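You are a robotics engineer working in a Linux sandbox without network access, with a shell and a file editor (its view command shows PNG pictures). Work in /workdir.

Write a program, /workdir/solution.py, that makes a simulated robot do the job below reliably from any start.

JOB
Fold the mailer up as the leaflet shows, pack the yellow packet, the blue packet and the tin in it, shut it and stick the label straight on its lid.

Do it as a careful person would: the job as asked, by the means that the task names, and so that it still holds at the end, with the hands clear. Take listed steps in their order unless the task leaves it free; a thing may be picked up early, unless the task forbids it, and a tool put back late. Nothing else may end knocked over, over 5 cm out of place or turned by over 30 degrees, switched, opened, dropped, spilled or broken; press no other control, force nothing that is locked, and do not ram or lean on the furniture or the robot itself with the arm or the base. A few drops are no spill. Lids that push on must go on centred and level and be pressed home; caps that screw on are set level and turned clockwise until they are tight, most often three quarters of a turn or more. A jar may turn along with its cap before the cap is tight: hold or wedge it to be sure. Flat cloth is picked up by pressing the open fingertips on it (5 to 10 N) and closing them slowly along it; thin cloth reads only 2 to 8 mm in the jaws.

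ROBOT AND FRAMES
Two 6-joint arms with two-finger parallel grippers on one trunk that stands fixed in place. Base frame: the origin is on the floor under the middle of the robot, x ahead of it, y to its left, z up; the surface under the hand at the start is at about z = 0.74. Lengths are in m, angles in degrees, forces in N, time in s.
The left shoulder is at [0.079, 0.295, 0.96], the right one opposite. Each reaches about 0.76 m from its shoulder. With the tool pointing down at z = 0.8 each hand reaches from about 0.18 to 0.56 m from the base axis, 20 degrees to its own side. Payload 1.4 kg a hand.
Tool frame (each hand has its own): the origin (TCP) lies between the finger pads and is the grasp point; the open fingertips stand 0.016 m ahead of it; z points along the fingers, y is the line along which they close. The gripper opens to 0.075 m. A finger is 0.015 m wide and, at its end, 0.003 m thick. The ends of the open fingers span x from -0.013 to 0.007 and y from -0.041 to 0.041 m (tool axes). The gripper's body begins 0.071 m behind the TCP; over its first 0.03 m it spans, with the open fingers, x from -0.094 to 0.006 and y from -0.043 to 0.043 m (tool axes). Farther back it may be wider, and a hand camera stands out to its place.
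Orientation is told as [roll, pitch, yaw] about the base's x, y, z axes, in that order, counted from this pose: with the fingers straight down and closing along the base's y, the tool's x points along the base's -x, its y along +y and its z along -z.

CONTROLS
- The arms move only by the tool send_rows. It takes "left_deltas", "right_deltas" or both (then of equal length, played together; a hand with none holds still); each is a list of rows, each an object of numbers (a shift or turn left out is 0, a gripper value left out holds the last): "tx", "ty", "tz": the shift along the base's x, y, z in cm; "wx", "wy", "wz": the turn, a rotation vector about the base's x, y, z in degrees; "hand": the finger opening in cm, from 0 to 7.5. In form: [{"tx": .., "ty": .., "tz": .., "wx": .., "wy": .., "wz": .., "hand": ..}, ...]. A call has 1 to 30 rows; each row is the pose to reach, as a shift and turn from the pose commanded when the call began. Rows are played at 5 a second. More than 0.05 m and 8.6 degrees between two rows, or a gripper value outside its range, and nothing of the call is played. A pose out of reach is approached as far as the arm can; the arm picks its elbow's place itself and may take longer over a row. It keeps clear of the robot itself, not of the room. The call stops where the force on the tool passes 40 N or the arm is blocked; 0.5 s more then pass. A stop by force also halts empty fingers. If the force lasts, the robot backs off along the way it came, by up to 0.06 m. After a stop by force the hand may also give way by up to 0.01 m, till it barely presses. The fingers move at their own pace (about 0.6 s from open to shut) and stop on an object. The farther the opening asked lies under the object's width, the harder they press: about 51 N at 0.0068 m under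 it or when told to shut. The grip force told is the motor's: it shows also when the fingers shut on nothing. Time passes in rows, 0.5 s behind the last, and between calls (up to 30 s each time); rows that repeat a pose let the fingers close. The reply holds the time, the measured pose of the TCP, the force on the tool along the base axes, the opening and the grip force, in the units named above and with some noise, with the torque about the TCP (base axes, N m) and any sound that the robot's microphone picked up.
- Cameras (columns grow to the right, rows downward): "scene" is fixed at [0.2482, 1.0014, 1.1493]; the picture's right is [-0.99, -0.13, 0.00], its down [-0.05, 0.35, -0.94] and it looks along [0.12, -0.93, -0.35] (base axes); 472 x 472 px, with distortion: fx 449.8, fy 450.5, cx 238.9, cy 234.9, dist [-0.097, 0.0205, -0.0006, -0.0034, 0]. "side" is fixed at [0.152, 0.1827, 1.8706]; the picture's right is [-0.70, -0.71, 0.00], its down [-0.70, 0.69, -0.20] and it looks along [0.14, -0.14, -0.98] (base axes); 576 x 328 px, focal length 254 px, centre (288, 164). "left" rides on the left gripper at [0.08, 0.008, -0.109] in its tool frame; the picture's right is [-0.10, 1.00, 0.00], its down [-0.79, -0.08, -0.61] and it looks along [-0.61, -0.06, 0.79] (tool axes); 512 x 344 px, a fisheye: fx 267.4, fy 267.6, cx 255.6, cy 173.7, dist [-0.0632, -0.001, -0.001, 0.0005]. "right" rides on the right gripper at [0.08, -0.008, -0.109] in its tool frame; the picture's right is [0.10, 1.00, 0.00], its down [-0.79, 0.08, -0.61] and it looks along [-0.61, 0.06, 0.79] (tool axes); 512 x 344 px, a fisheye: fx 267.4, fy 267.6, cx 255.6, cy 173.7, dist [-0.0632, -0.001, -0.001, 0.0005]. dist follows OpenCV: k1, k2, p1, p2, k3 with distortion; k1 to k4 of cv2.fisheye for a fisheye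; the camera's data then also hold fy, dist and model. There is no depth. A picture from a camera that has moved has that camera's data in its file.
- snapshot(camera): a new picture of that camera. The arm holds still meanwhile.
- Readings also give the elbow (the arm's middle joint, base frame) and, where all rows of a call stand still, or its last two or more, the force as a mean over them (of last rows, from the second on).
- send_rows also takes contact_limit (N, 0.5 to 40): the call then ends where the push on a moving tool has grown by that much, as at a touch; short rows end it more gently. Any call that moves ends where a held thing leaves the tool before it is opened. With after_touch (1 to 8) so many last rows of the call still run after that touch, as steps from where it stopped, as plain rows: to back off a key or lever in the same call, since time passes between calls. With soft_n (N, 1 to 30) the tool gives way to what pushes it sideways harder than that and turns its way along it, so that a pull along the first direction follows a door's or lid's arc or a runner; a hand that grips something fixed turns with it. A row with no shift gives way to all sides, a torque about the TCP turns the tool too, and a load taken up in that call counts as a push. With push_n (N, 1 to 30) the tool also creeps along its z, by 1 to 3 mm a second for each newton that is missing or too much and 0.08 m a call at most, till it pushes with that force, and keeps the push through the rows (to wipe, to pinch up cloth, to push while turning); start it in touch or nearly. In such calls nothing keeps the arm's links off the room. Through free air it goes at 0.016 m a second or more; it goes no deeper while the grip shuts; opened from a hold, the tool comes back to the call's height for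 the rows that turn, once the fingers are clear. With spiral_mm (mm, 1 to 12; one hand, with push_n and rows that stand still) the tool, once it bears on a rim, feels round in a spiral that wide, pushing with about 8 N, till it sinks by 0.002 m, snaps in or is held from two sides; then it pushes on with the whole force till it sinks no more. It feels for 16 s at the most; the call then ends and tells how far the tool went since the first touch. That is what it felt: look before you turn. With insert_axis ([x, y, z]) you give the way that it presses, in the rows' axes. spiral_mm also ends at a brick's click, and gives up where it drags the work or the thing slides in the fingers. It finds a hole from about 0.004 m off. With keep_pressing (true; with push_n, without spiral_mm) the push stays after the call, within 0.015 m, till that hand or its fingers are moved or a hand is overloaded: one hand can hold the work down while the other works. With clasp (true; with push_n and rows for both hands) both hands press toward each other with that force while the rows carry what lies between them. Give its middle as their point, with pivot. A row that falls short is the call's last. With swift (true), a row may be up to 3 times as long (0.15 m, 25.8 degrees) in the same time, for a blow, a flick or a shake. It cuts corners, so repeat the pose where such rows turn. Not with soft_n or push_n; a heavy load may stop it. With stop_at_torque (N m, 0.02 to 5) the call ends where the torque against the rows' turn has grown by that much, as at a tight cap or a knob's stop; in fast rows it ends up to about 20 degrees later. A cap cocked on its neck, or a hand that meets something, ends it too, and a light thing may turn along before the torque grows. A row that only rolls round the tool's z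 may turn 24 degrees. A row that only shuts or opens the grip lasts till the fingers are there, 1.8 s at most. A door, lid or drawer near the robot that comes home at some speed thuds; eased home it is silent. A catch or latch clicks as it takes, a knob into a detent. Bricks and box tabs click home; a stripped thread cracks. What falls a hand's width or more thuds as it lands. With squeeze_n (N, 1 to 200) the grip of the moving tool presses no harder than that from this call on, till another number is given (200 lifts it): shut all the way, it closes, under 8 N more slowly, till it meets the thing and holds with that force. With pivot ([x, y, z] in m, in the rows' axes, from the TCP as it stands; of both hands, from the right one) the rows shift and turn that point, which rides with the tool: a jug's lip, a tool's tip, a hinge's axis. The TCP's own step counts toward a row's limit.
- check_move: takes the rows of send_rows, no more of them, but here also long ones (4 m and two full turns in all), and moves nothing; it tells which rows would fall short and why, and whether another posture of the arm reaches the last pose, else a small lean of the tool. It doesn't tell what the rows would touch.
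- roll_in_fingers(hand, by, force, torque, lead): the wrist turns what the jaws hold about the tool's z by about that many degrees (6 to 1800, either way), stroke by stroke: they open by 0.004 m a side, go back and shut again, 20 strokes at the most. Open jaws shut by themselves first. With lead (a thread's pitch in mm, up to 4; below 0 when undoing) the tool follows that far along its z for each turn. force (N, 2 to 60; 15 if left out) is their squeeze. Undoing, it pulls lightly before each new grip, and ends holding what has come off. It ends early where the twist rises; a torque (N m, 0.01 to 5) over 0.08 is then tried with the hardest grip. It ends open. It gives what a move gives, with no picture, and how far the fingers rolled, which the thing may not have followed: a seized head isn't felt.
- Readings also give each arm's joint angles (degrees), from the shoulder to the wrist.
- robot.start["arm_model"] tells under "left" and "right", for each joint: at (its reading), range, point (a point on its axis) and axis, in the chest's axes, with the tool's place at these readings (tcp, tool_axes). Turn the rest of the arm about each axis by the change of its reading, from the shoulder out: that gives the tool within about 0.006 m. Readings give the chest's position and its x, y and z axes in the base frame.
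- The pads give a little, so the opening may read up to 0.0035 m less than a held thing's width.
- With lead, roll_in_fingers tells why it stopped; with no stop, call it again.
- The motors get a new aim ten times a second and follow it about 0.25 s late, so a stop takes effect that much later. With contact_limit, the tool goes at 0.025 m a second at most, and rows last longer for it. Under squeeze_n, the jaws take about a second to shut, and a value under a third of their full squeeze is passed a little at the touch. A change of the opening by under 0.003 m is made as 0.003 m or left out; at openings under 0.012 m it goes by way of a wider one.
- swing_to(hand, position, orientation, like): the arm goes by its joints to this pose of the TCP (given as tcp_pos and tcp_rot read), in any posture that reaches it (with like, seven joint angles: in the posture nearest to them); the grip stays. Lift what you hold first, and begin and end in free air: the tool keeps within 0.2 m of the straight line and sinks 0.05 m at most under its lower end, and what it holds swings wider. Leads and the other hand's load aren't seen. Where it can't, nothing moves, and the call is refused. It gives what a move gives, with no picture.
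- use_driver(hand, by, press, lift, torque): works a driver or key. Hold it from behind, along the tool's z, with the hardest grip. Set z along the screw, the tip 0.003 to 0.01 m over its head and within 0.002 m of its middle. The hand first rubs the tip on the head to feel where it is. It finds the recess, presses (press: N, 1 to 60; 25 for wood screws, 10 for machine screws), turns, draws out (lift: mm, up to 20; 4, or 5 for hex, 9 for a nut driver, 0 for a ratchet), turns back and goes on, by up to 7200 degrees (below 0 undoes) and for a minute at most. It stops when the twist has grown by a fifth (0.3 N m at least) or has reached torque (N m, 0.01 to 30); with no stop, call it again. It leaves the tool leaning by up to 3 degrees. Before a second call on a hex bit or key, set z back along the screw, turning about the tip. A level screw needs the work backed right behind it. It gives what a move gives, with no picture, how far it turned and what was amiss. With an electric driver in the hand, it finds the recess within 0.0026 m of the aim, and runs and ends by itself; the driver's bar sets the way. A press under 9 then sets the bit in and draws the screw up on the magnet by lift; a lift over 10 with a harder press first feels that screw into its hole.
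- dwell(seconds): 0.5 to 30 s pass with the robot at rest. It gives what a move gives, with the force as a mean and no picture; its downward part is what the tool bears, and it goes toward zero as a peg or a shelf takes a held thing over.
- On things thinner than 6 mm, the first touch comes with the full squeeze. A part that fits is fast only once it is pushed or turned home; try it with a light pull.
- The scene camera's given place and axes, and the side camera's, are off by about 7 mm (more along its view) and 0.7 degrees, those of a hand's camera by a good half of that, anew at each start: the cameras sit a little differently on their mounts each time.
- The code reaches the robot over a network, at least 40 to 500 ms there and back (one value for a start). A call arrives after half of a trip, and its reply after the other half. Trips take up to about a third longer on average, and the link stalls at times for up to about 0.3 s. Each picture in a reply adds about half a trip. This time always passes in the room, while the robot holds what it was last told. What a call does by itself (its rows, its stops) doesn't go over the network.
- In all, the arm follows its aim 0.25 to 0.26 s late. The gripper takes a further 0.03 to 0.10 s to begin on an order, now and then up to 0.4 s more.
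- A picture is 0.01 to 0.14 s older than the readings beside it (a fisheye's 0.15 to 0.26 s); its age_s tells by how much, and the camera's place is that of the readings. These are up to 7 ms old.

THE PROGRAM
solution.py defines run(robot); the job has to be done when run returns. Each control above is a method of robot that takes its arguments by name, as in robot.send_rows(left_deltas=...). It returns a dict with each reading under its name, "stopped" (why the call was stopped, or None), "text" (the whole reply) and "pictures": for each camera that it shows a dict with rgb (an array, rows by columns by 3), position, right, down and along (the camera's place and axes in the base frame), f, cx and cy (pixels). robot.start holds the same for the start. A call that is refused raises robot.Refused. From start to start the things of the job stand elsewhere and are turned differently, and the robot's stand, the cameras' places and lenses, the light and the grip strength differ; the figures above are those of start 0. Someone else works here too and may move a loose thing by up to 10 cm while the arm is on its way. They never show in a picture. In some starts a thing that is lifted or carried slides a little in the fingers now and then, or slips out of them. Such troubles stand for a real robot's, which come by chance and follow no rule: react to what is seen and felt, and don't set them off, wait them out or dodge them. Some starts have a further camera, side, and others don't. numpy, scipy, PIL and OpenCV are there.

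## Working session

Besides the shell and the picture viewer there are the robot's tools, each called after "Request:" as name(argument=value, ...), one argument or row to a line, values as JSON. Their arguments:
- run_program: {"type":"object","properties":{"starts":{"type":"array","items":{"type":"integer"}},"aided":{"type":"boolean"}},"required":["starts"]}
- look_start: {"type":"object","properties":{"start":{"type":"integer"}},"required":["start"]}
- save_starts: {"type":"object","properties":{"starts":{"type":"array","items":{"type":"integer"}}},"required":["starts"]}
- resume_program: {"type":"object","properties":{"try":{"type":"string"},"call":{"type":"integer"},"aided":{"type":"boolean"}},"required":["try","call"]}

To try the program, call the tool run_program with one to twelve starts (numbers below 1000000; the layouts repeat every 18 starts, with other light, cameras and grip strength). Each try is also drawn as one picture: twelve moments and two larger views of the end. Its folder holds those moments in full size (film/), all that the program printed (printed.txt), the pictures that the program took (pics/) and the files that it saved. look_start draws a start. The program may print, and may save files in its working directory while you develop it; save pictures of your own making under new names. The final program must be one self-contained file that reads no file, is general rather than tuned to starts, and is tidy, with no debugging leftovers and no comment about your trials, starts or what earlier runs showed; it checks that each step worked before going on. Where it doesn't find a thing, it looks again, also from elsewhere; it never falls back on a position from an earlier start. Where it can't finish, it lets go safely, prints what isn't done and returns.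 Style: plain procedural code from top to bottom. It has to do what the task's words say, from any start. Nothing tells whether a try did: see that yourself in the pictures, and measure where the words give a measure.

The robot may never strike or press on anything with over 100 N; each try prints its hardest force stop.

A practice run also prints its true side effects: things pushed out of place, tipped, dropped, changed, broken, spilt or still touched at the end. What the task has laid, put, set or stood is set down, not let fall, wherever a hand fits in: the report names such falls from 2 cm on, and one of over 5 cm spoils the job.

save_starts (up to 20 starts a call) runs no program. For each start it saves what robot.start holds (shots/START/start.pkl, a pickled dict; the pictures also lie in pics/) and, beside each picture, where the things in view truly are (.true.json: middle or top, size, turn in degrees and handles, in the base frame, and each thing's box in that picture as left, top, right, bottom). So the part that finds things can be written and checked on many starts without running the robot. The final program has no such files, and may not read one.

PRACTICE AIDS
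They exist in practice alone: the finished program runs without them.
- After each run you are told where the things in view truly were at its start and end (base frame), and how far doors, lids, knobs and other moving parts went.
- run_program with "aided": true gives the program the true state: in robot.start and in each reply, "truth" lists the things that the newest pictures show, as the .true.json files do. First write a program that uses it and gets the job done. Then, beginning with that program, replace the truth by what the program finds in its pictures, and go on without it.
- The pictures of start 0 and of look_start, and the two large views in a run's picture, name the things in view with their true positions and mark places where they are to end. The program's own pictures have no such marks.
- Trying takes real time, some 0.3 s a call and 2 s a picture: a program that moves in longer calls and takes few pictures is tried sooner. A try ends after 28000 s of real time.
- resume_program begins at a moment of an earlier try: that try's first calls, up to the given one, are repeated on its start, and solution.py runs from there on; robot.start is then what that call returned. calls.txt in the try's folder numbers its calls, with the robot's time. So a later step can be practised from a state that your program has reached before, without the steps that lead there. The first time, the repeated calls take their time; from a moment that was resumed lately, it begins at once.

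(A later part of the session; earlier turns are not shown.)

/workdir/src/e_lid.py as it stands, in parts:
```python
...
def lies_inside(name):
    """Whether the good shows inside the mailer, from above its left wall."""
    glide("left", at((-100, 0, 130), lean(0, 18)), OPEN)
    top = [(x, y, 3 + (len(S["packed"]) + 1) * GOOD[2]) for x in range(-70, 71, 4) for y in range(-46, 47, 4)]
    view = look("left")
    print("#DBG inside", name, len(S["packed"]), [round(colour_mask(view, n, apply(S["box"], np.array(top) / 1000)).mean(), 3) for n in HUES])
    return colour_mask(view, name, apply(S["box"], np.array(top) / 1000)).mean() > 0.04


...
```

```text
truly, at the start (base frame, m): mailer middle [0.357, -0.086, 0.741], turned -80.0 degrees; packet middle [0.362, 0.326, 0.748], turned -72.0 degrees; mailer inside top [0.361, -0.085, 0.743], turned -80.0 degrees; packet middle [0.589, 0.208, 0.748], turned -60.0 degrees; tin middle [0.663, 0.328, 0.748], turned -164.0 degrees; label middle [0.453, -0.413, 0.815], turned -76.0 degrees; mailer front wall middle [0.268, -0.101, 0.741], turned to -0.0 degrees (shut 90.0, open 0.0); mailer right front ear middle [0.289, -0.211, 0.741], turned to -0.0 degrees (shut 90.0, open 0.0); mailer right outer wall middle [0.379, -0.211, 0.741], turned to -0.0 degrees (shut 90.0, open 0.0); mailer back wall middle [0.447, -0.07, 0.741], turned to -0.0 degrees (shut 90.0, open 0.0); mailer left front ear middle [0.25, 0.009, 0.741], turned to -0.0 degrees (shut 90.0, open 0.0); mailer right wall top middle [0.386, -0.25, 0.741], turned to 0.0 degrees (shut 90.0, open 0.0); mailer left outer wall middle [0.335, 0.04, 0.741], turned to -0.0 degrees (shut 90.0, open 0.0); mailer right back ear middle [0.464, -0.18, 0.741], turned to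 0.0 degrees (shut 90.0, open 0.0); mailer left back ear middle [0.426, 0.04, 0.741], turned to 0.0 degrees (shut 90.0, open 0.0); mailer right inner wall middle [0.393, -0.289, 0.741], turned to 0.0 degrees (shut 90.0, open 0.0)
truly, at the end (base frame, m): mailer middle [0.482, -0.038, 0.741], turned -66.0 degrees; packet middle [0.482, -0.043, 0.783], turned -64.0 degrees; mailer inside top [0.486, -0.037, 0.743], turned -66.0 degrees; packet middle [0.481, -0.041, 0.767], turned -64.0 degrees; tin middle [0.479, -0.044, 0.751], turned 116.0 degrees; label middle [0.493, -0.047, 0.814], turned -66.0 degrees; label feeder middle [0.49, -0.404, 0.777], turned -75.0 degrees; mailer right front ear middle [0.49, -0.131, 0.777], turned to 89.5 degrees (shut 90.0, open 0.0); mailer right wall top middle [0.518, -0.119, 0.815], turned to 89.1 degrees (shut 90.0, open 0.0); mailer right outer wall middle [0.519, -0.122, 0.778], turned to 89.6 degrees (shut 90.0, open 0.0); mailer right inner wall middle [0.516, -0.115, 0.779], turned to 90.4 degrees (shut 90.0, open 0.0); mailer right lid wing middle [0.515, -0.108, 0.785], turned to 96.0 degrees (shut 90.0, open 0.0); mailer front wall middle [0.433, -0.06, 0.778], turned to 89.3 degrees (shut 90.0, open 0.0); mailer tuck flap middle [0.435, -0.059, 0.777], turned to 88.2 degrees (shut 90.0, open 0.0); mailer left wall top middle [0.447, 0.042, 0.815], turned to 88.1 degrees (shut 90.0, open 0.0); mailer lid middle [0.483, -0.038, 0.812], turned to 91.5 degrees (shut 90.0, open 0.0)
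truly, parts that move: mailer front wall turns from 90 (shut) to 0 (open) degrees: -0 at the start, -0 to 140.6 on the way, 89.3 at the end; mailer right front ear turns from 90 (shut) to 0 (open) degrees: -0 at the start, -11.2 to 166.3 on the way, 89.5 at the end; mailer right outer wall turns from 90 (shut) to 0 (open) degrees: -0 at the start, -0.1 to 90.4 on the way, 89.6 at the end; mailer back wall turns from 90 (shut) to 0 (open) degrees: -0 at the start, -0 to 140.7 on the way, 91 at the end; mailer left front ear turns from 90 (shut) to 0 (open) degrees: -0 at the start, -11.2 to 165.7 on the way, 89.5 at the end; mailer right wall top turns from 90 (shut) to 0 (open) degrees: 0 at the start, 0 to 90.6 on the way, 89.1 at the end; mailer left outer wall turns from 90 (shut) to 0 (open) degrees: -0 at the start, -0.1 to 90.4 on the way, 89.6 at the end; mailer right back ear turns from 90 (shut) to 0 (open) degrees: 0 at the start, -9.3 to 167.8 on the way, 89.5 at the end
['The mailer is folded, packed, shut and labelled.'] t 1062.7

start 167: the program ran to its end; ended at 1002 s after 573 calls; force stops 0; side effects: none; picture: runs/080_start167/film.png
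truly, at the start (base frame, m): mailer middle [0.397, -0.003, 0.741], turned 6.0 degrees; packet middle [0.564, 0.312, 0.748], turned 127.0 degrees; mailer inside top [0.397, 0.001, 0.743], turned 6.0 degrees; packet middle [0.331, 0.41, 0.748], turned 55.0 degrees; tin middle [0.487, 0.504, 0.748], turned 121.0 degrees; label middle [0.266, -0.317, 0.815], turned -97.0 degrees; mailer left outer wall middle [0.27, -0.016, 0.741], turned to -0.0 degrees (shut 90.0, open 0.0); mailer left wall top middle [0.231, -0.02, 0.741], turned to -0.0 degrees (shut 90.0, open 0.0); mailer left front ear middle [0.296, -0.103, 0.741], turned to -0.0 degrees (shut 90.0, open 0.0); mailer left inner wall middle [0.192, -0.025, 0.741], turned to -0.0 degrees (shut 90.0, open 0.0); mailer left back ear middle [0.277, 0.074, 0.741], turned to 0.0 degrees (shut 90.0, open 0.0); mailer front wall middle [0.407, -0.092, 0.741], turned to 0.0 degrees (shut 90.0, open 0.0); mailer back wall middle [0.388, 0.088, 0.741], turned to -0.0 degrees (shut 90.0, open 0.0); mailer tuck flap middle [0.369, 0.261, 0.741], turned to -0.0 degrees (shut 90.0, open 0.0); mailer left lid wing middle [0.272, 0.164, 0.741], turned to 0.0 degrees (shut 90.0, open 0.0); mailer lid middle [0.378, 0.176, 0.741], turned to -0.0 degrees (shut 90.0, open 0.0)
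truly, at the end (base frame, m): mailer middle [0.438, -0.059, 0.741], turned -82.0 degrees; packet middle [0.436, -0.057, 0.767], turned 99.0 degrees; mailer inside top [0.442, -0.058, 0.743], turned -82.0 degrees; packet middle [0.434, -0.055, 0.783], turned -82.0 degrees; tin middle [0.432, -0.052, 0.751], turned -80.0 degrees; label middle [0.44, -0.074, 0.814], turned -82.0 degrees; label feeder middle [0.304, -0.322, 0.777], turned -97.0 degrees; mailer right wall top middle [0.451, -0.146, 0.815], turned to 90.2 degrees (shut 90.0, open 0.0); mailer right front ear middle [0.421, -0.15, 0.777], turned to 89.5 degrees (shut 90.0, open 0.0); mailer right outer wall middle [0.451, -0.149, 0.778], turned to 89.6 degrees (shut 90.0, open 0.0); mailer right inner wall middle [0.45, -0.142, 0.779], turned to 89.2 degrees (shut 90.0, open 0.0); mailer right lid wing middle [0.451, -0.135, 0.785], turned to 96.1 degrees (shut 90.0, open 0.0); mailer right back ear middle [0.48, -0.142, 0.776], turned to 89.5 degrees (shut 90.0, open 0.0); mailer front wall middle [0.384, -0.067, 0.778], turned to 89.3 degrees (shut 90.0, open 0.0); mailer tuck flap middle [0.387, -0.066, 0.777], turned to 88.2 degrees (shut 90.0, open 0.0); mailer lid middle [0.438, -0.059, 0.812], turned to 91.5 degrees (shut 90.0, open 0.0)
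truly, parts that move: mailer left outer wall turns from 90 (shut) to 0 (open) degrees: -0 at the start, -0.2 to 90.4 on the way, 89.6 at the end; mailer left wall top turns from 90 (shut) to 0 (open) degrees: -0 at the start, -0 to 98.6 on the way, 88.3 at the end; mailer left front ear turns from 90 (shut) to 0 (open) degrees: -0 at the start, -12.5 to 165.9 on the way, 89.5 at the end; mailer left inner wall turns from 90 (shut) to 0 (open) degrees: -0 at the start, -0 to 107.6 on the way, 91.1 at the end; mailer left back ear turns from 90 (shut) to 0 (open) degrees: 0 at the start, -7.6 to 163.9 on the way, 89.5 at the end; mailer front wall turns from 90 (shut) to 0 (open) degrees: 0 at the start, 0 to 141.8 on the way, 89.3 at the end; mailer back wall turns from 90 (shut) to 0 (open) degrees: -0 at the start, -0 to 140 on the way, 91 at the end; mailer tuck flap turns from 90 (shut) to 0 (open) degrees: -0 at the start, -0 to 140.3 on the way, 88.2 at the end
['The mailer is folded, packed, shut and labelled.'] t 1001.6

start 169: the program ran to its end; ended at 1215 s after 614 calls; force stops 0; side effects: none; picture: runs/080_start169/film.png
truly, at the start (base frame, m): mailer middle [0.32, 0.102, 0.741], turned -121.0 degrees; packet middle [0.285, 0.443, 0.748], turned 44.0 degrees; mailer inside top [0.324, 0.1, 0.743], turned -121.0 degrees; packet middle [0.414, 0.452, 0.748], turned -63.0 degrees; tin middle [0.599, 0.262, 0.748], turned -149.0 degrees; label middle [0.261, -0.335, 0.815], turned -97.0 degrees; mailer right outer wall middle [0.255, -0.007, 0.741], turned to -0.0 degrees (shut 90.0, open 0.0); mailer right wall top middle [0.234, -0.042, 0.741], turned to 0.0 degrees (shut 90.0, open 0.0); mailer right back ear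 middle [0.339, -0.039, 0.741], turned to 0.0 degrees (shut 90.0, open 0.0); mailer right front ear middle [0.187, 0.052, 0.741], turned to -0.0 degrees (shut 90.0, open 0.0); mailer right inner wall middle [0.214, -0.075, 0.741], turned to 0.0 degrees (shut 90.0, open 0.0); mailer back wall middle [0.398, 0.055, 0.741], turned to -0.0 degrees (shut 90.0, open 0.0); mailer front wall middle [0.243, 0.148, 0.741], turned to -0.0 degrees (shut 90.0, open 0.0); mailer right lid wing middle [0.419, -0.081, 0.741], turned to 0.0 degrees (shut 90.0, open 0.0); mailer lid middle [0.474, 0.01, 0.741], turned to -0.0 degrees (shut 90.0, open 0.0); mailer left front ear middle [0.301, 0.243, 0.741], turned to -0.0 degrees (shut 90.0, open 0.0)
truly, at the end (base frame, m): mailer middle [0.444, -0.05, 0.741], turned -80.0 degrees; packet middle [0.436, -0.048, 0.767], turned -79.0 degrees; mailer inside top [0.448, -0.049, 0.743], turned -80.0 degrees; packet middle [0.435, -0.05, 0.783], turned 101.0 degrees; tin middle [0.438, -0.047, 0.751], turned 101.0 degrees; label middle [0.442, -0.062, 0.814], turned -80.0 degrees; label feeder middle [0.298, -0.34, 0.777], turned -97.0 degrees; mailer right wall top middle [0.46, -0.136, 0.815], turned to 88.7 degrees (shut 90.0, open 0.0); mailer right outer wall middle [0.46, -0.139, 0.778], turned to 89.6 degrees (shut 90.0, open 0.0); mailer right inner wall middle [0.459, -0.132, 0.779], turned to 90.7 degrees (shut 90.0, open 0.0); mailer right lid wing middle [0.46, -0.124, 0.785], turned to 97.1 degrees (shut 90.0, open 0.0); mailer right back ear middle [0.488, -0.131, 0.776], turned to 89.5 degrees (shut 90.0, open 0.0); mailer front wall middle [0.391, -0.059, 0.778], turned to 89.3 degrees (shut 90.0, open 0.0); mailer tuck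 flap middle [0.394, -0.059, 0.777], turned to 88.2 degrees (shut 90.0, open 0.0); mailer lid middle [0.445, -0.05, 0.812], turned to 91.5 degrees (shut 90.0, open 0.0)
truly, parts that move: mailer right outer wall turns from 90 (shut) to 0 (open) degrees: -0 at the start, -0.2 to 90.5 on the way, 89.6 at the end; mailer right wall top turns from 90 (shut) to 0 (open) degrees: 0 at the start, 0 to 90.6 on the way, 88.7 at the end; mailer right back ear turns from 90 (shut) to 0 (open) degrees: 0 at the start, -10.5 to 170.2 on the way, 89.5 at the end; mailer right front ear turns from 90 (shut) to 0 (open) degrees: -0 at the start, -11.9 to 166.7 on the way, 89.5 at the end; mailer right inner wall turns from 90 (shut) to 0 (open) degrees: 0 at the start, 0 to 111.9 on the way, 90.7 at the end; mailer back wall turns from 90 (shut) to 0 (open) degrees: -0 at the start, -0.1 to 141.3 on the way, 91 at the end; mailer front wall turns from 90 (shut) to 0 (open) degrees: -0 at the start, -0 to 140.9 on the way, 89.3 at the end; mailer right lid wing turns from 90 (shut) to 0 (open) degrees: 0 at the start, 0 to 169.4 on the way, 97.1 at the end
['The mailer is folded, packed, shut and labelled.'] t 1213.3

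start 171: the program ran to its end; ended at 1181 s after 604 calls; force stops 0; side effects: none; picture: runs/080_start171/film.png
truly, at the start (base frame, m): mailer middle [0.433, 0.127, 0.741], turned 149.0 degrees; packet middle [0.364, 0.468, 0.748], turned 77.0 degrees; mailer inside top [0.431, 0.124, 0.743], turned 149.0 degrees; packet middle [0.576, 0.329, 0.748], turned 157.0 degrees; tin middle [0.524, 0.554, 0.748], turned 32.0 degrees; label middle [0.373, -0.199, 0.815], turned -118.0 degrees; mailer right inner wall middle [0.256, 0.234, 0.741], turned to -0.0 degrees (shut 90.0, open 0.0); mailer right wall top middle [0.289, 0.213, 0.741], turned to -0.0 degrees (shut 90.0, open 0.0); mailer right outer wall middle [0.324, 0.193, 0.741], turned to -0.0 degrees (shut 90.0, open 0.0); mailer right front ear middle [0.383, 0.261, 0.741], turned to -0.0 degrees (shut 90.0, open 0.0); label feeder middle [0.406, -0.217, 0.777], turned -118.0 degrees; mailer right back ear middle [0.291, 0.108, 0.741], turned to -0.0 degrees (shut 90.0, open 0.0); mailer front wall middle [0.479, 0.205, 0.741], turned to -0.0 degrees (shut 90.0, open 0.0); mailer back wall middle [0.386, 0.05, 0.741], turned to -0.0 degrees (shut 90.0, open 0.0); mailer right lid wing middle [0.25, 0.029, 0.741], turned to -0.0 degrees (shut 90.0, open 0.0); mailer tuck flap middle [0.297, -0.1, 0.741], turned to -0.0 degrees (shut 90.0, open 0.0)
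truly, at the end (base frame, m): mailer middle [0.419, 0.001, 0.741], turned -82.0 degrees; packet middle [0.419, 0.001, 0.767], turned -80.0 degrees; mailer inside top [0.423, 0.001, 0.743], turned -82.0 degrees; packet middle [0.414, 0.001, 0.751], turned 100.0 degrees; tin middle [0.416, 0.002, 0.783], turned -80.0 degrees; label middle [0.419, -0.014, 0.814], turned -82.0 degrees; label feeder middle [0.406, -0.217, 0.777], turned -118.0 degrees; mailer left wall top middle [0.407, 0.087, 0.815], turned to 87.5 degrees (shut 90.0, open 0.0); mailer left outer wall middle [0.407, 0.091, 0.778], turned to 89.6 degrees (shut 90.0, open 0.0); mailer left front ear middle [0.377, 0.083, 0.777], turned to 89.5 degrees (shut 90.0, open 0.0); mailer right wall top middle [0.432, -0.086, 0.815], turned to 89.6 degrees (shut 90.0, open 0.0); mailer left inner wall middle [0.408, 0.084, 0.779], turned to 91.9 degrees (shut 90.0, open 0.0); mailer left lid wing middle [0.411, 0.078, 0.785], turned to 92.7 degrees (shut 90.0, open 0.0); mailer left back ear middle [0.436, 0.091, 0.776], turned to 89.5 degrees (shut 90.0, open 0.0); mailer right outer wall middle [0.432, -0.089, 0.778], turned to 89.6 degrees (shut 90.0, open 0.0); mailer right inner wall middle [0.431, -0.082, 0.779], turned to 89.8 degrees (shut 90.0, open 0.0)
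truly, parts that move: mailer right inner wall turns from 90 (shut) to 0 (open) degrees: -0 at the start, -0 to 111 on the way, 89.8 at the end; mailer right wall top turns from 90 (shut) to 0 (open) degrees: -0 at the start, -0 to 91.6 on the way, 89.6 at the end; mailer right outer wall turns from 90 (shut) to 0 (open) degrees: -0 at the start, -0.2 to 90.5 on the way, 89.6 at the end; mailer right front ear turns from 90 (shut) to 0 (open) degrees: -0 at the start, -7.9 to 165.7 on the way, 89.5 at the end; mailer right back ear turns from 90 (shut) to 0 (open) degrees: -0 at the start, -6.7 to 166.7 on the way, 89.5 at the end; mailer front wall turns from 90 (shut) to 0 (open) degrees: -0 at the start, -0 to 140.1 on the way, 89.3 at the end; mailer back wall turns from 90 (shut) to 0 (open) degrees: -0 at the start, -0.1 to 139.4 on the way, 91 at the end; mailer right lid wing turns from 90 (shut) to 0 (open) degrees: -0 at the start, -0 to 164.1 on the way, 94.2 at the end
['The mailer is folded, packed, shut and labelled.'] t 1178.9

start 174: the program ran to its end; ended at 1155 s after 574 calls; force stops 0; side effects: none; picture: runs/080_start174/film.png
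truly, at the start (base frame, m): mailer middle [0.479, 0.087, 0.741], turned 94.0 degrees; packet middle [0.342, 0.298, 0.748], turned 53.0 degrees; mailer inside top [0.475, 0.087, 0.743], turned 94.0 degrees; packet middle [0.609, 0.45, 0.748], turned -10.0 degrees; tin middle [0.614, 0.371, 0.748], turned -1.0 degrees; label middle [0.418, -0.37, 0.815], turned -119.0 degrees; label feeder middle [0.451, -0.389, 0.777], turned -119.0 degrees; mailer left inner wall middle [0.493, -0.119, 0.741], turned to 0.0 degrees (shut 90.0, open 0.0); mailer left lid wing middle [0.308, -0.031, 0.741], turned to 0.0 degrees (shut 90.0, open 0.0); mailer left wall top middle [0.49, -0.08, 0.741], turned to 0.0 degrees (shut 90.0, open 0.0); mailer left back ear middle [0.398, -0.03, 0.741], turned to 0.0 degrees (shut 90.0, open 0.0); mailer right inner wall middle [0.466, 0.293, 0.741], turned to 0.0 degrees (shut 90.0, open 0.0); mailer right lid wing middle [0.294, 0.182, 0.741], turned to 0.0 degrees (shut 90.0, open 0.0)
truly, at the end (base frame, m): mailer middle [0.471, -0.048, 0.741], turned -63.0 degrees; packet middle [0.466, -0.049, 0.783], turned -61.0 degrees; mailer inside top [0.474, -0.046, 0.743], turned -63.0 degrees; packet middle [0.464, -0.051, 0.751], turned -61.0 degrees; tin middle [0.462, -0.048, 0.767], turned -61.0 degrees; label middle [0.483, -0.06, 0.814], turned -64.0 degrees; label feeder middle [0.451, -0.389, 0.777], turned -119.0 degrees; mailer right front ear middle [0.484, -0.139, 0.777], turned to 89.5 degrees (shut 90.0, open 0.0); mailer right wall top middle [0.511, -0.126, 0.815], turned to 88.9 degrees (shut 90.0, open 0.0); mailer right outer wall middle [0.512, -0.129, 0.778], turned to 89.6 degrees (shut 90.0, open 0.0); mailer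 right inner wall middle [0.509, -0.122, 0.779], turned to 90.5 degrees (shut 90.0, open 0.0); mailer right lid wing middle [0.508, -0.115, 0.785], turned to 96.3 degrees (shut 90.0, open 0.0); mailer front wall middle [0.422, -0.072, 0.778], turned to 89.3 degrees (shut 90.0, open 0.0); mailer tuck flap middle [0.425, -0.071, 0.777], turned to 88.2 degrees (shut 90.0, open 0.0); mailer left wall top middle [0.431, 0.03, 0.815], turned to 88.5 degrees (shut 90.0, open 0.0); mailer right back ear middle [0.537, -0.112, 0.776], turned to 89.5 degrees (shut 90.0, open 0.0)
truly, parts that move: mailer left inner wall turns from 90 (shut) to 0 (open) degrees: 0 at the start, 0 to 104.4 on the way, 90.9 at the end; mailer left lid wing turns from 90 (shut) to 0 (open) degrees: 0 at the start, -0.9 to 163.1 on the way, 93.9 at the end; mailer left wall top turns from 90 (shut) to 0 (open) degrees: 0 at the start, -0.1 to 99.2 on the way, 88.5 at the end; mailer left back ear turns from 90 (shut) to 0 (open) degrees: 0 at the start, -7.9 to 165.6 on the way, 89.5 at the end; mailer right inner wall turns from 90 (shut) to 0 (open) degrees: 0 at the start, 0 to 110.8 on the way, 90.5 at the end; mailer right lid wing turns from 90 (shut) to 0 (open) degrees: 0 at the start, 0 to 167.5 on the way, 96.3 at the end; mailer right wall top turns from 90 (shut) to 0 (open) degrees: 0 at the start, 0 to 91.9 on the way, 88.9 at the end; mailer right back ear turns from 90 (shut) to 0 (open) degrees: 0 at the start, -7.9 to 163.8 on the way, 89.5 at the end
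['The mailer is folded, packed, shut and labelled.'] t 1153.4

start 175: the program ran to its end; ended at 1085 s after 596 calls; force stops 0; side effects: none; picture: runs/080_start175/film.png
truly, at the start (base frame, m): mailer middle [0.481, 0.046, 0.741], turned -42.0 degrees; packet middle [0.34, 0.412, 0.748], turned 53.0 degrees; mailer inside top [0.484, 0.049, 0.743], turned -42.0 degrees; packet middle [0.449, 0.465, 0.748], turned -72.0 degrees; tin middle [0.644, 0.401, 0.748], turned -127.0 degrees; label middle [0.399, -0.279, 0.815], turned -112.0 degrees; mailer left front ear middle [0.339, 0.056, 0.741], turned to -0.0 degrees (shut 90.0, open 0.0); mailer front wall middle [0.42, -0.02, 0.741], turned to 0.0 degrees (shut 90.0, open 0.0); mailer left outer wall middle [0.387, 0.132, 0.741], turned to -0.0 degrees (shut 90.0, open 0.0); mailer left inner wall middle [0.329, 0.186, 0.741], turned to 0.0 degrees (shut 90.0, open 0.0); mailer left wall top middle [0.358, 0.159, 0.741], turned to 0.0 degrees (shut 90.0, open 0.0); mailer right front ear middle [0.503, -0.095, 0.741], turned to -0.0 degrees (shut 90.0, open 0.0); mailer left back ear middle [0.459, 0.187, 0.741], turned to 0.0 degrees (shut 90.0, open 0.0); mailer left lid wing middle [0.523, 0.25, 0.741], turned to 0.0 degrees (shut 90.0, open 0.0); label feeder middle [0.435, -0.293, 0.777], turned -112.0 degrees; mailer right outer wall middle [0.575, -0.04, 0.741], turned to -0.0 degrees (shut 90.0, open 0.0)
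truly, at the end (base frame, m): mailer middle [0.436, -0.055, 0.741], turned -82.0 degrees; packet middle [0.432, -0.055, 0.767], turned -80.0 degrees; mailer inside top [0.44, -0.055, 0.743], turned -82.0 degrees; packet middle [0.433, -0.055, 0.783], turned 99.0 degrees; tin middle [0.431, -0.054, 0.751], turned 100.0 degrees; label middle [0.436, -0.07, 0.814], turned -82.0 degrees; label feeder middle [0.435, -0.293, 0.777], turned -112.0 degrees; mailer right wall top middle [0.449, -0.142, 0.815], turned to 88.6 degrees (shut 90.0, open 0.0); mailer right front ear middle [0.419, -0.147, 0.777], turned to 89.5 degrees (shut 90.0, open 0.0); mailer right outer wall middle [0.449, -0.146, 0.778], turned to 89.6 degrees (shut 90.0, open 0.0); mailer right inner wall middle [0.448, -0.138, 0.779], turned to 90.8 degrees (shut 90.0, open 0.0); mailer right lid wing middle [0.449, -0.133, 0.785], turned to 92.7 degrees (shut 90.0, open 0.0); mailer right back ear middle [0.478, -0.138, 0.776], turned to 89.5 degrees (shut 90.0, open 0.0); mailer front wall middle [0.382, -0.063, 0.778], turned to 89.3 degrees (shut 90.0, open 0.0); mailer tuck flap middle [0.385, -0.063, 0.777], turned to 88.2 degrees (shut 90.0, open 0.0); mailer lid middle [0.436, -0.055, 0.812], turned to 91.5 degrees (shut 90.0, open 0.0)
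truly, parts that move: mailer left front ear turns from 90 (shut) to 0 (open) degrees: -0 at the start, -8.8 to 166.4 on the way, 89.5 at the end; mailer front wall turns from 90 (shut) to 0 (open) degrees: 0 at the start, 0 to 140.6 on the way, 89.3 at the end; mailer left outer wall turns from 90 (shut) to 0 (open) degrees: -0 at the start, -0.1 to 90.4 on the way, 89.6 at the end; mailer left inner wall turns from 90 (shut) to 0 (open) degrees: 0 at the start, 0 to 111.6 on the way, 91.1 at the end; mailer left wall top turns from 90 (shut) to 0 (open) degrees: 0 at the start, -0.1 to 98.1 on the way, 88.3 at the end; mailer right front ear turns from 90 (shut) to 0 (open) degrees: -0 at the start, -8.8 to 165.5 on the way, 89.5 at the end; mailer left back ear turns from 90 (shut) to 0 (open) degrees: 0 at the start, -7.4 to 161.8 on the way, 89.5 at the end; mailer left lid wing turns from 90 (shut) to 0 (open) degrees: 0 at the start, -1 to 159.7 on the way, 91.3 at the end
['The mailer is folded, packed, shut and labelled.'] t 1083.8

start 176: the program ran to its end; ended at 1069 s after 602 calls; force stops 0; side effects: none; picture: runs/080_start176/film.png
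truly, at the start (base frame, m): mailer middle [0.451, -0.053, 0.741], turned -71.0 degrees; packet middle [0.453, 0.265, 0.748], turned -93.0 degrees; mailer inside top [0.455, -0.052, 0.743], turned -71.0 degrees; packet middle [0.615, 0.382, 0.748], turned 1.0 degrees; tin middle [0.639, 0.274, 0.748], turned -78.0 degrees; label middle [0.442, -0.36, 0.815], turned -119.0 degrees; mailer front wall middle [0.366, -0.082, 0.741], turned to -0.0 degrees (shut 90.0, open 0.0); mailer right front ear middle [0.402, -0.187, 0.741], turned to -0.0 degrees (shut 90.0, open 0.0); mailer left front ear middle [0.331, 0.024, 0.741], turned to -0.0 degrees (shut 90.0, open 0.0); mailer right outer wall middle [0.492, -0.174, 0.741], turned to -0.0 degrees (shut 90.0, open 0.0); mailer right wall top middle [0.505, -0.212, 0.741], turned to 0.0 degrees (shut 90.0, open 0.0); mailer left outer wall middle [0.411, 0.067, 0.741], turned to -0.0 degrees (shut 90.0, open 0.0); mailer right inner wall middle [0.517, -0.249, 0.741], turned to 0.0 degrees (shut 90.0, open 0.0); mailer back wall middle [0.537, -0.024, 0.741], turned to -0.0 degrees (shut 90.0, open 0.0); mailer left wall top middle [0.398, 0.105, 0.741], turned to 0.0 degrees (shut 90.0, open 0.0); mailer right back ear middle [0.571, -0.131, 0.741], turned to 0.0 degrees (shut 90.0, open 0.0)
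truly, at the end (base frame, m): mailer middle [0.473, -0.057, 0.741], turned -71.0 degrees; packet middle [0.474, -0.058, 0.751], turned 109.0 degrees; mailer inside top [0.476, -0.055, 0.743], turned -71.0 degrees; packet middle [0.463, -0.056, 0.783], turned -70.0 degrees; tin middle [0.464, -0.057, 0.767], turned -70.0 degrees; label middle [0.476, -0.071, 0.814], turned -72.0 degrees; label feeder middle [0.475, -0.378, 0.777], turned -119.0 degrees; mailer right wall top middle [0.501, -0.14, 0.815], turned to 89.2 degrees (shut 90.0, open 0.0); mailer right outer wall middle [0.502, -0.143, 0.778], turned to 89.6 degrees (shut 90.0, open 0.0); mailer right inner wall middle [0.499, -0.136, 0.779], turned to 90.2 degrees (shut 90.0, open 0.0); mailer right lid wing middle [0.499, -0.128, 0.785], turned to 96.3 degrees (shut 90.0, open 0.0); mailer front wall middle [0.421, -0.074, 0.778], turned to 89.3 degrees (shut 90.0, open 0.0); mailer tuck flap middle [0.424, -0.073, 0.777], turned to 88.2 degrees (shut 90.0, open 0.0); mailer lid middle [0.473, -0.057, 0.812], turned to 91.5 degrees (shut 90.0, open 0.0); mailer left wall top middle [0.445, 0.027, 0.815], turned to 88.4 degrees (shut 90.0, open 0.0)
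truly, parts that move: mailer front wall turns from 90 (shut) to 0 (open) degrees: -0 at the start, -0.1 to 140 on the way, 89.3 at the end; mailer right front ear turns from 90 (shut) to 0 (open) degrees: -0 at the start, -10 to 166.3 on the way, 89.5 at the end; mailer left front ear turns from 90 (shut) to 0 (open) degrees: -0 at the start, -10 to 165 on the way, 89.5 at the end; mailer right outer wall turns from 90 (shut) to 0 (open) degrees: -0 at the start, -0.1 to 90.4 on the way, 89.6 at the end; mailer right wall top turns from 90 (shut) to 0 (open) degrees: 0 at the start, 0 to 90.5 on the way, 89.2 at the end; mailer left outer wall turns from 90 (shut) to 0 (open) degrees: -0 at the start, -0.7 to 90.4 on the way, 89.6 at the end; mailer right inner wall turns from 90 (shut) to 0 (open) degrees: 0 at the start, 0 to 112.5 on the way, 90.2 at the end; mailer back wall turns from 90 (shut) to 0 (open) degrees: -0 at the start, -0 to 139.8 on the way, 91 at the end
['The mailer is folded, packed, shut and labelled.'] t 1067.8

start 177: the program ran to its end; ended at 1112 s after 613 calls; force stops 0; side effects: none; picture: runs/080_start177/film.png
truly, at the start (base frame, m): mailer middle [0.491, 0.023, 0.741], turned -130.0 degrees; packet middle [0.343, 0.178, 0.748], turned 168.0 degrees; mailer inside top [0.494, 0.021, 0.743], turned -130.0 degrees; packet middle [0.421, 0.365, 0.748], turned 127.0 degrees; tin middle [0.603, 0.302, 0.748], turned 9.0 degrees; label middle [0.566, -0.299, 0.815], turned -123.0 degrees; mailer right front ear middle [0.351, -0.005, 0.741], turned to -0.0 degrees (shut 90.0, open 0.0); mailer right inner wall middle [0.359, -0.136, 0.741], turned to 0.0 degrees (shut 90.0, open 0.0); mailer right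 wall top middle [0.384, -0.105, 0.741], turned to 0.0 degrees (shut 90.0, open 0.0); mailer right outer wall middle [0.41, -0.075, 0.741], turned to -0.0 degrees (shut 90.0, open 0.0); mailer front wall middle [0.422, 0.081, 0.741], turned to 0.0 degrees (shut 90.0, open 0.0); mailer right back ear middle [0.488, -0.12, 0.741], turned to 0.0 degrees (shut 90.0, open 0.0); mailer back wall middle [0.561, -0.035, 0.741], turned to -0.0 degrees (shut 90.0, open 0.0); mailer left front ear middle [0.494, 0.166, 0.741], turned to -0.0 degrees (shut 90.0, open 0.0); mailer right lid wing middle [0.56, -0.173, 0.741], turned to 0.0 degrees (shut 90.0, open 0.0); mailer left outer wall middle [0.573, 0.121, 0.741], turned to -0.0 degrees (shut 90.0, open 0.0)
truly, at the end (base frame, m): mailer middle [0.437, -0.06, 0.741], turned -84.0 degrees; packet middle [0.43, -0.057, 0.767], turned 96.0 degrees; mailer inside top [0.441, -0.059, 0.743], turned -84.0 degrees; packet middle [0.432, -0.058, 0.783], turned 97.0 degrees; tin middle [0.431, -0.058, 0.751], turned -82.0 degrees; label middle [0.435, -0.078, 0.814], turned -85.0 degrees; mailer right wall top middle [0.446, -0.147, 0.814], turned to 91.2 degrees (shut 90.0, open 0.0); mailer right front ear middle [0.416, -0.15, 0.777], turned to 89.5 degrees (shut 90.0, open 0.0); mailer right outer wall middle [0.446, -0.15, 0.778], turned to 89.6 degrees (shut 90.0, open 0.0); mailer right inner wall middle [0.446, -0.143, 0.778], turned to 88.2 degrees (shut 90.0, open 0.0); mailer right lid wing middle [0.447, -0.135, 0.785], turned to 97.0 degrees (shut 90.0, open 0.0); label feeder middle [0.598, -0.319, 0.777], turned -123.0 degrees; mailer right back ear middle [0.475, -0.144, 0.776], turned to 89.5 degrees (shut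 90.0, open 0.0); mailer front wall middle [0.382, -0.066, 0.778], turned to 89.3 degrees (shut 90.0, open 0.0); mailer tuck flap middle [0.385, -0.065, 0.777], turned to 88.2 degrees (shut 90.0, open 0.0); mailer lid middle [0.437, -0.06, 0.812], turned to 91.5 degrees (shut 90.0, open 0.0)
truly, parts that move: mailer right front ear turns from 90 (shut) to 0 (open) degrees: -0 at the start, -9.1 to 166.6 on the way, 89.5 at the end; mailer right inner wall turns from 90 (shut) to 0 (open) degrees: 0 at the start, 0 to 112.7 on the way, 88.2 at the end; mailer right wall top turns from 90 (shut) to 0 (open) degrees: 0 at the start, 0 to 92.7 on the way, 91.2 at the end; mailer right outer wall turns from 90 (shut) to 0 (open) degrees: -0 at the start, -0.1 to 90.4 on the way, 89.6 at the end; mailer front wall turns from 90 (shut) to 0 (open) degrees: 0 at the start, 0 to 140.3 on the way, 89.3 at the end; mailer right back ear turns from 90 (shut) to 0 (open) degrees: 0 at the start, -7.5 to 165.4 on the way, 89.5 at the end; mailer back wall turns from 90 (shut) to 0 (open) degrees: -0 at the start, -0 to 139.9 on the way, 91 at the end; mailer left front ear turns from 90 (shut) to 0 (open) degrees: -0 at the start, -9.1 to 166 on the way, 89.5 at the end
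['The mailer is folded, packed, shut and labelled.'] t 1111.2

start 189: the program ran to its end; ended at 1294 s after 650 calls; force stops 0; side effects: none; picture: runs/080_start189/film.png
truly, at the start (base frame, m): mailer middle [0.433, 0.127, 0.741], turned 149.0 degrees; packet middle [0.364, 0.468, 0.748], turned 77.0 degrees; mailer inside top [0.431, 0.124, 0.743], turned 149.0 degrees; packet middle [0.577, 0.328, 0.748], turned 157.0 degrees; tin middle [0.524, 0.553, 0.748], turned 32.0 degrees; label middle [0.372, -0.199, 0.815], turned -118.0 degrees; mailer right lid wing middle [0.25, 0.029, 0.741], turned to -0.0 degrees (shut 90.0, open 0.0); mailer lid middle [0.341, -0.027, 0.741], turned to -0.0 degrees (shut 90.0, open 0.0); mailer tuck flap middle [0.297, -0.1, 0.741], turned to -0.0 degrees (shut 90.0, open 0.0); mailer right back ear middle [0.292, 0.108, 0.741], turned to -0.0 degrees (shut 90.0, open 0.0); mailer back wall middle [0.386, 0.049, 0.741], turned to -0.0 degrees (shut 90.0, open 0.0); mailer right inner wall middle [0.256, 0.233, 0.741], turned to -0.0 degrees (shut 90.0, open 0.0); mailer left lid wing middle [0.432, -0.081, 0.741], turned to 0.0 degrees (shut 90.0, open 0.0); mailer right wall top middle [0.289, 0.213, 0.741], turned to -0.0 degrees (shut 90.0, open 0.0); mailer right outer wall middle [0.324, 0.193, 0.741], turned to -0.0 degrees (shut 90.0, open 0.0); mailer right front ear middle [0.383, 0.261, 0.741], turned to -0.0 degrees (shut 90.0, open 0.0)
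truly, at the end (base frame, m): mailer middle [0.361, 0.0, 0.741], turned -83.0 degrees; packet middle [0.363, 0.004, 0.767], turned -85.0 degrees; mailer inside top [0.365, 0.0, 0.743], turned -83.0 degrees; packet middle [0.365, 0.005, 0.751], turned 97.0 degrees; tin middle [0.364, 0.006, 0.783], turned -82.0 degrees; label middle [0.364, -0.016, 0.814], turned -83.0 degrees; label feeder middle [0.406, -0.217, 0.777], turned -118.0 degrees; mailer left wall top middle [0.35, 0.087, 0.815], turned to 87.8 degrees (shut 90.0, open 0.0); mailer left outer wall middle [0.35, 0.09, 0.778], turned to 89.6 degrees (shut 90.0, open 0.0); mailer right wall top middle [0.372, -0.087, 0.815], turned to 88.5 degrees (shut 90.0, open 0.0); mailer left front ear middle [0.32, 0.083, 0.777], turned to 89.5 degrees (shut 90.0, open 0.0); mailer left back ear middle [0.379, 0.09, 0.776], turned to 89.5 degrees (shut 90.0, open 0.0); mailer left inner wall middle [0.351, 0.083, 0.779], turned to 91.7 degrees (shut 90.0, open 0.0); mailer left lid wing middle [0.353, 0.076, 0.785], turned to 95.4 degrees (shut 90.0, open 0.0); mailer right front ear middle [0.342, -0.091, 0.777], turned to 89.5 degrees (shut 90.0, open 0.0); mailer right outer wall middle [0.373, -0.091, 0.778], turned to 89.6 degrees (shut 90.0, open 0.0)
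truly, parts that move: mailer right lid wing turns from 90 (shut) to 0 (open) degrees: -0 at the start, -0 to 166.7 on the way, 95.8 at the end; mailer lid turns from 90 (shut) to 0 (open) degrees: -0 at the start, -53.3 to 91.5 on the way, 91.5 at the end; mailer tuck flap turns from 90 (shut) to 0 (open) degrees: -0 at the start, -0.1 to 139 on the way, 88.2 at the end; mailer right back ear turns from 90 (shut) to 0 (open) degrees: -0 at the start, -10.8 to 166.3 on the way, 89.5 at the end; mailer back wall turns from 90 (shut) to 0 (open) degrees: -0 at the start, -0 to 141.5 on the way, 91 at the end; mailer right inner wall turns from 90 (shut) to 0 (open) degrees: -0 at the start, -0 to 107.3 on the way, 90.9 at the end; mailer left lid wing turns from 90 (shut) to 0 (open) degrees: 0 at the start, -1.1 to 165.8 on the way, 95.4 at the end; mailer right wall top turns from 90 (shut) to 0 (open) degrees: -0 at the start, -0 to 90.3 on the way, 88.5 at the end
['The mailer is folded, packed, shut and labelled.'] t 1292.0
```

```bash
cd /workdir; cp -r src tmp/src_080
for d in runs/080_*; do echo "== ${d#runs/080_start} $(grep -h 'label pressed' $d/log.txt | cut -d']' -f2-3 | cut -c1-45) $(grep -h 'DBG way' $d/log.txt | cut -c6-24) $(grep -h 'label above' $d/log.txt | sed 's/.*tilt//')"; grep -h "DBG again\|DBG stop\|wide search\|unchanged\|slipped\|DBG hook\|no fit" $d/log.txt | cut -c6-100 | uniq -c; grep -c LIMIT $d/log.txt | grep -v '^0'; done;  grep -h "DBG inside" runs/080_*/log.txt | sed 's/np.float64//g; s/#DBG inside//; s/ packet//' | awk '{printf "%s | ", $0}'
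```

```text
== 162  [15.  1. 74.] yaw -81.0/-81 tilt 3 [0.812, 0 way (1, 0) 20.0 [    63 [0.836, 0.918]
== 163  [10.  2. 74.] yaw -64.0/-64 tilt 3 [0.812, 0 way (-1, 0) 15.2569  65 [0.834, 0.915]
== 164  [14. -1. 74.] yaw -64.0/-64 tilt 3 [0.812, 0 way (1, 0) 13.26641  64 [0.835, 0.916]
      1 unchanged? 0.9374090247452693 0.9378612716763006
      1 again the right side flap could not be lifted ('right',)
2
== 166  [13.  6. 74.] yaw -66.0/-66 tilt 3 [0.812, 0 way (-1, 0) 16.4891  64 [0.835, 0.916]
== 167  [15. -0. 74.] yaw -82.0/-82 tilt 3 [0.812, 0 way (1, 0) 13.72718  63 [0.838, 0.918]
== 169  [11. -4. 74.] yaw -80.0/-80 tilt 3 [0.812, 0 way (1, 0) 1.312335  63 [0.843, 0.923]
2
== 171  [15. -2. 74.] yaw -82.0/-82 tilt 3 [0.812, 0 way (1, 10) 15.4652  64 [0.838, 0.919]
      1 stop ['left'] row 6 (row 6: the arm can't take that pose from this posture; short by 0.012 m an
      1 unchanged? 0.8979020979020979 0.9062049062049062
      1 again the right side flap could not be lifted ('right',)
2
== 174  [16.  5. 74.] yaw -64.0/-63 tilt 3 [0.812, 0 way (1, 0) 13.23543  64 [0.834, 0.915]
== 175  [15. -2. 74.] yaw -82.0/-82 tilt 3 [0.812, 0 way (1, 0) 20.0 [    63 [0.836, 0.916]
      3 hook tin 32
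== 176  [14. -2. 74.] yaw -72.0/-71 tilt 3 [0.812, 0 way (1, 0) 17.10071  63 [0.838, 0.919]
      1 hook tin 32
== 177  [18. -4. 74.] yaw -85.0/-84 tilt 3 [0.812, 0 way (1, 20) 12.0 [   64 [0.839, 0.919]
      1 slipped
2
== 189  [16.  1. 74.] yaw -83.0/-83 tilt 3 [0.812, 0 way (1, 0) 18.67913  64 [0.836, 0.917]
      1 slipped
      1 unchanged? 0.8133333333333334 0.8266666666666667
      1 again the lid could not be tucked in ()
2
 tin 0 [(0.064), (0.0), (0.0)] |  blue 1 [(0.0), (0.0), (0.193)] |  yellow 2 [(0.019), (0.244), (0.0)] |  blue 0 [(0.0), (0.0), (0.175)] |  yellow 1 [(0.012), (0.223), (0.0)] |  tin 2 [(0.182), (0.0), (0.0)] |  blue 0 [(0.0), (0.0), (0.159)] |  yellow 1 [(0.046), (0.19), (0.0)] |  tin 2 [(0.157), (0.0), (0.0)] |  tin 0 [(0.074), (0.0), (0.0)] |  blue 1 [(0.0), (0.0), (0.184)] |  yellow 2 [(0.036), (0.24), (0.0)] |  tin 0 [(0.067), (0.0), (0.0)] |  yellow 1 [(0.036), (0.174), (0.0)] |  blue 2 [(0.0), (0.0), (0.186)] |  tin 0 [(0.079), (0.0), (0.0)] |  yellow 1 [(0.021), (0.223), (0.0)] |  blue 2 [(0.0), (0.0), (0.209)] |  blue 0 [(0.0), (0.0), (0.093)] |  yellow 1 [(0.031), (0.22), (0.0)] |  tin 2 [(0.16), (0.0), (0.0)] |  blue 0 [(0.0), (0.0), (0.174)] |  tin 1 [(0.106), (0.0), (0.0)] |  yellow 2 [(0.028), (0.255), (0.0)] |  tin 0 [(0.074), (0.0), (0.0)] |  yellow 1 [(0.023), (0.235), (0.0)] |  blue 2 [(0.007), (0.0), (0.204)] |  yellow 0 [(0.023), (0.14), (0.0)] |  tin 1 [(0.098), (0.0), (0.0)] |  blue 2 [(0.0), (0.0), (0.2)] |  tin 0 [(0.084), (0.0), (0.0)] |  yellow 1 [(0.005), (0.193), (0.0)] |  blue 2 [(0.0), (0.0), (0.2)] |  blue 0 [(0.0), (0.0), (0.096)] |  yellow 1 [(0.019), (0.238), (0.0)] |  tin 2 [(0.139), (0.0), (0.0)] | 
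```

```bash
cd /workdir; for s in 164 171; do echo == $s; grep -n -B7 -A6 "again the right side" runs/080_start$s/log.txt | cut -c1-170; done; echo; grep -B3 -A3 "DBG stop" runs/080_start171/log.txt | cut -c1-250; grep -h LIMIT runs/080_*/log.txt
```

```text
== 164
128-ears r t488 172,22,60 e 1,0,-2 F -2,2,-1 w0.0 lid=3 |421 166 742 -80 t0
129-LOC 22 t488 share 0.88 doubt 1.1 moved 1,-1,-0 err -0.2,-1.3,-0.3 t0 
130-CK rears 278
131-tilted l t495 -60,54,160 e 4,0,2 F 3,-2,4 w2.3 lid=3 |420 179 769 -80 t11
132-under r t498 208,-26,62 e 3,-2,-4 F 1,1,-0 w0.0 lid=3 |421 173 742 -79 t0
133-#DBG unchanged? 0.9374090247452693 0.9378612716763006
134-LOC 23 t498 share 0.94 doubt 1.0 moved -8,-0,1 err -1.4,-2.6,-0.2 t0 right outer -0(1)/0
135:#DBG again the right side flap could not be lifted ('right',)
136-tilted l t502 -51,55,158 e 4,-0,0 F 3,-1,5 w2.3 lid=3 |418 176 772 -80 t12
137-under r t505 209,-26,63 e 4,-2,-3 F 2,1,-1 w0.0 riw=10 lid=4 rwt=10 row=19 bw=87 |418 178 742 -80 t0
138-LOC 24 t505 share 0.85 doubt 1.2 moved -6,-1,-1 err -2.0,-1.8,0.2 t0 right outer 27(2)/19
139-#DBG lean 1.804106711064783
140-raised r t509 80,-23,128 e -2,1,3 F 2,-2,0 w0.0 riw=6 rwt=7 lid=4 fw=83 |418 178 742 -80 t0
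141-rolled r t518 81,3,22 e -0,-9,-8 F -1,-1,0 w30.0 riw=71 lid=4 fw=84 bw=87 |418 177 742 -80 t0
== 171
118-ears r t522 171,20,58 e -0,-1,-4 F -1,1,-3 w0.0 rbe=94 rfe=93 |407 157 741 -83 t0
119-LOC 21 t522 share 0.90 doubt 1.0 moved -0,0,-0 err 0.9,0.6,-0.7 t0 
120-CK rears 259
121-tilted l t530 -72,46,148 e -10,-5,-10 F 1,-2,-0 w2.2  |397 198 743 -83 t1
122-under r t535 205,-25,65 e 0,-1,-1 F 1,0,-0 w0.0 rfe=93 rbe=94 |400 152 742 -83 t0
123-#DBG unchanged? 0.8979020979020979 0.9062049062049062
124-LOC 22 t535 share 0.91 doubt 1.0 moved 4,-10,1 err 0.8,-2.3,0.0 t0 right outer -0(1)/1
125:#DBG again the right side flap could not be lifted ('right',)
126-tilted l t540 -70,57,159 e -5,-5,1 F 2,-1,3 w2.2 lid=3 bw=87 |398 162 776 -83 t13
127-under r t544 206,-28,65 e 1,-4,-1 F 1,0,-0 w0.0 riw=8 rwt=9 row=23 rfe=93 |398 157 742 -83 t0
128-LOC 23 t544 share 0.85 doubt 1.2 moved -5,-1,-1 err 1.3,-1.8,-0.6 t0 right outer 29(2)/23
129-#DBG lean 2.6827253867356546
130-raised r t549 81,-27,126 e -1,-3,1 F 1,-1,1 w0.0 riw=6 rwt=7 rfe=93 rbe=94 |398 157 742 -83 t0
131-rolled r t560 79,3,22 e -2,-9,-8 F 0,-2,1 w30.4 riw=69 fw=84 |399 156 741 -83 t0

led r t248 -121,-90,2 e 9,-5,-1 F -0,-1,1 w16.0  |457 111 741 26 t0
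LIMIT left -16 [ 13.  76.  14.  68.  59. -44.]
!! left hand out of reach, approached as far as the arm can: row 6 (row 6: the arm can't take that pose from this posture; short by 0.012 m and 0.0 degrees)
#DBG stop ['left'] row 6 (row 6: the arm can't take that pose from this posture; short by 0.012 m and 0.0 degrees)
LOC 6 t251 share 0.91 doubt 1.0 moved 4,-0,3 err 1.3,-3.6,-0.3 t0 
#DBG stroke [ 0.462  0.12  27.211] [0.444 0.115 5.   ] {'left': ((42, 297.5, 270), -1), 'right': ((42, -126, 90), 1)}
LIMIT left -12 [ 13.  76.  16.  66.  59. -44.]
LIMIT left -17 [ 18.  77.  14.  62.  60. -35.]
LIMIT left -17 [ 18.  77.  14.  62.  60. -35.]
LIMIT right -17 [ 36.  77.  14.  61.  59. -34.]
LIMIT right -17 [ 36.  77.  14.  61.  59. -34.]
LIMIT left -16 [ 13.  76.  14.  68.  59. -44.]
LIMIT left -12 [ 13.  76.  16.  66.  59. -44.]
LIMIT right -15 [ 30.  77.  14.  55.  68. -20.]
LIMIT right -15 [ 30.  77.  14.  55.  68. -20.]
LIMIT left -16 [ 1. 75. 14. 96. 81. 96.]
LIMIT left -16 [ 1. 75. 14. 96. 81. 96.]
```

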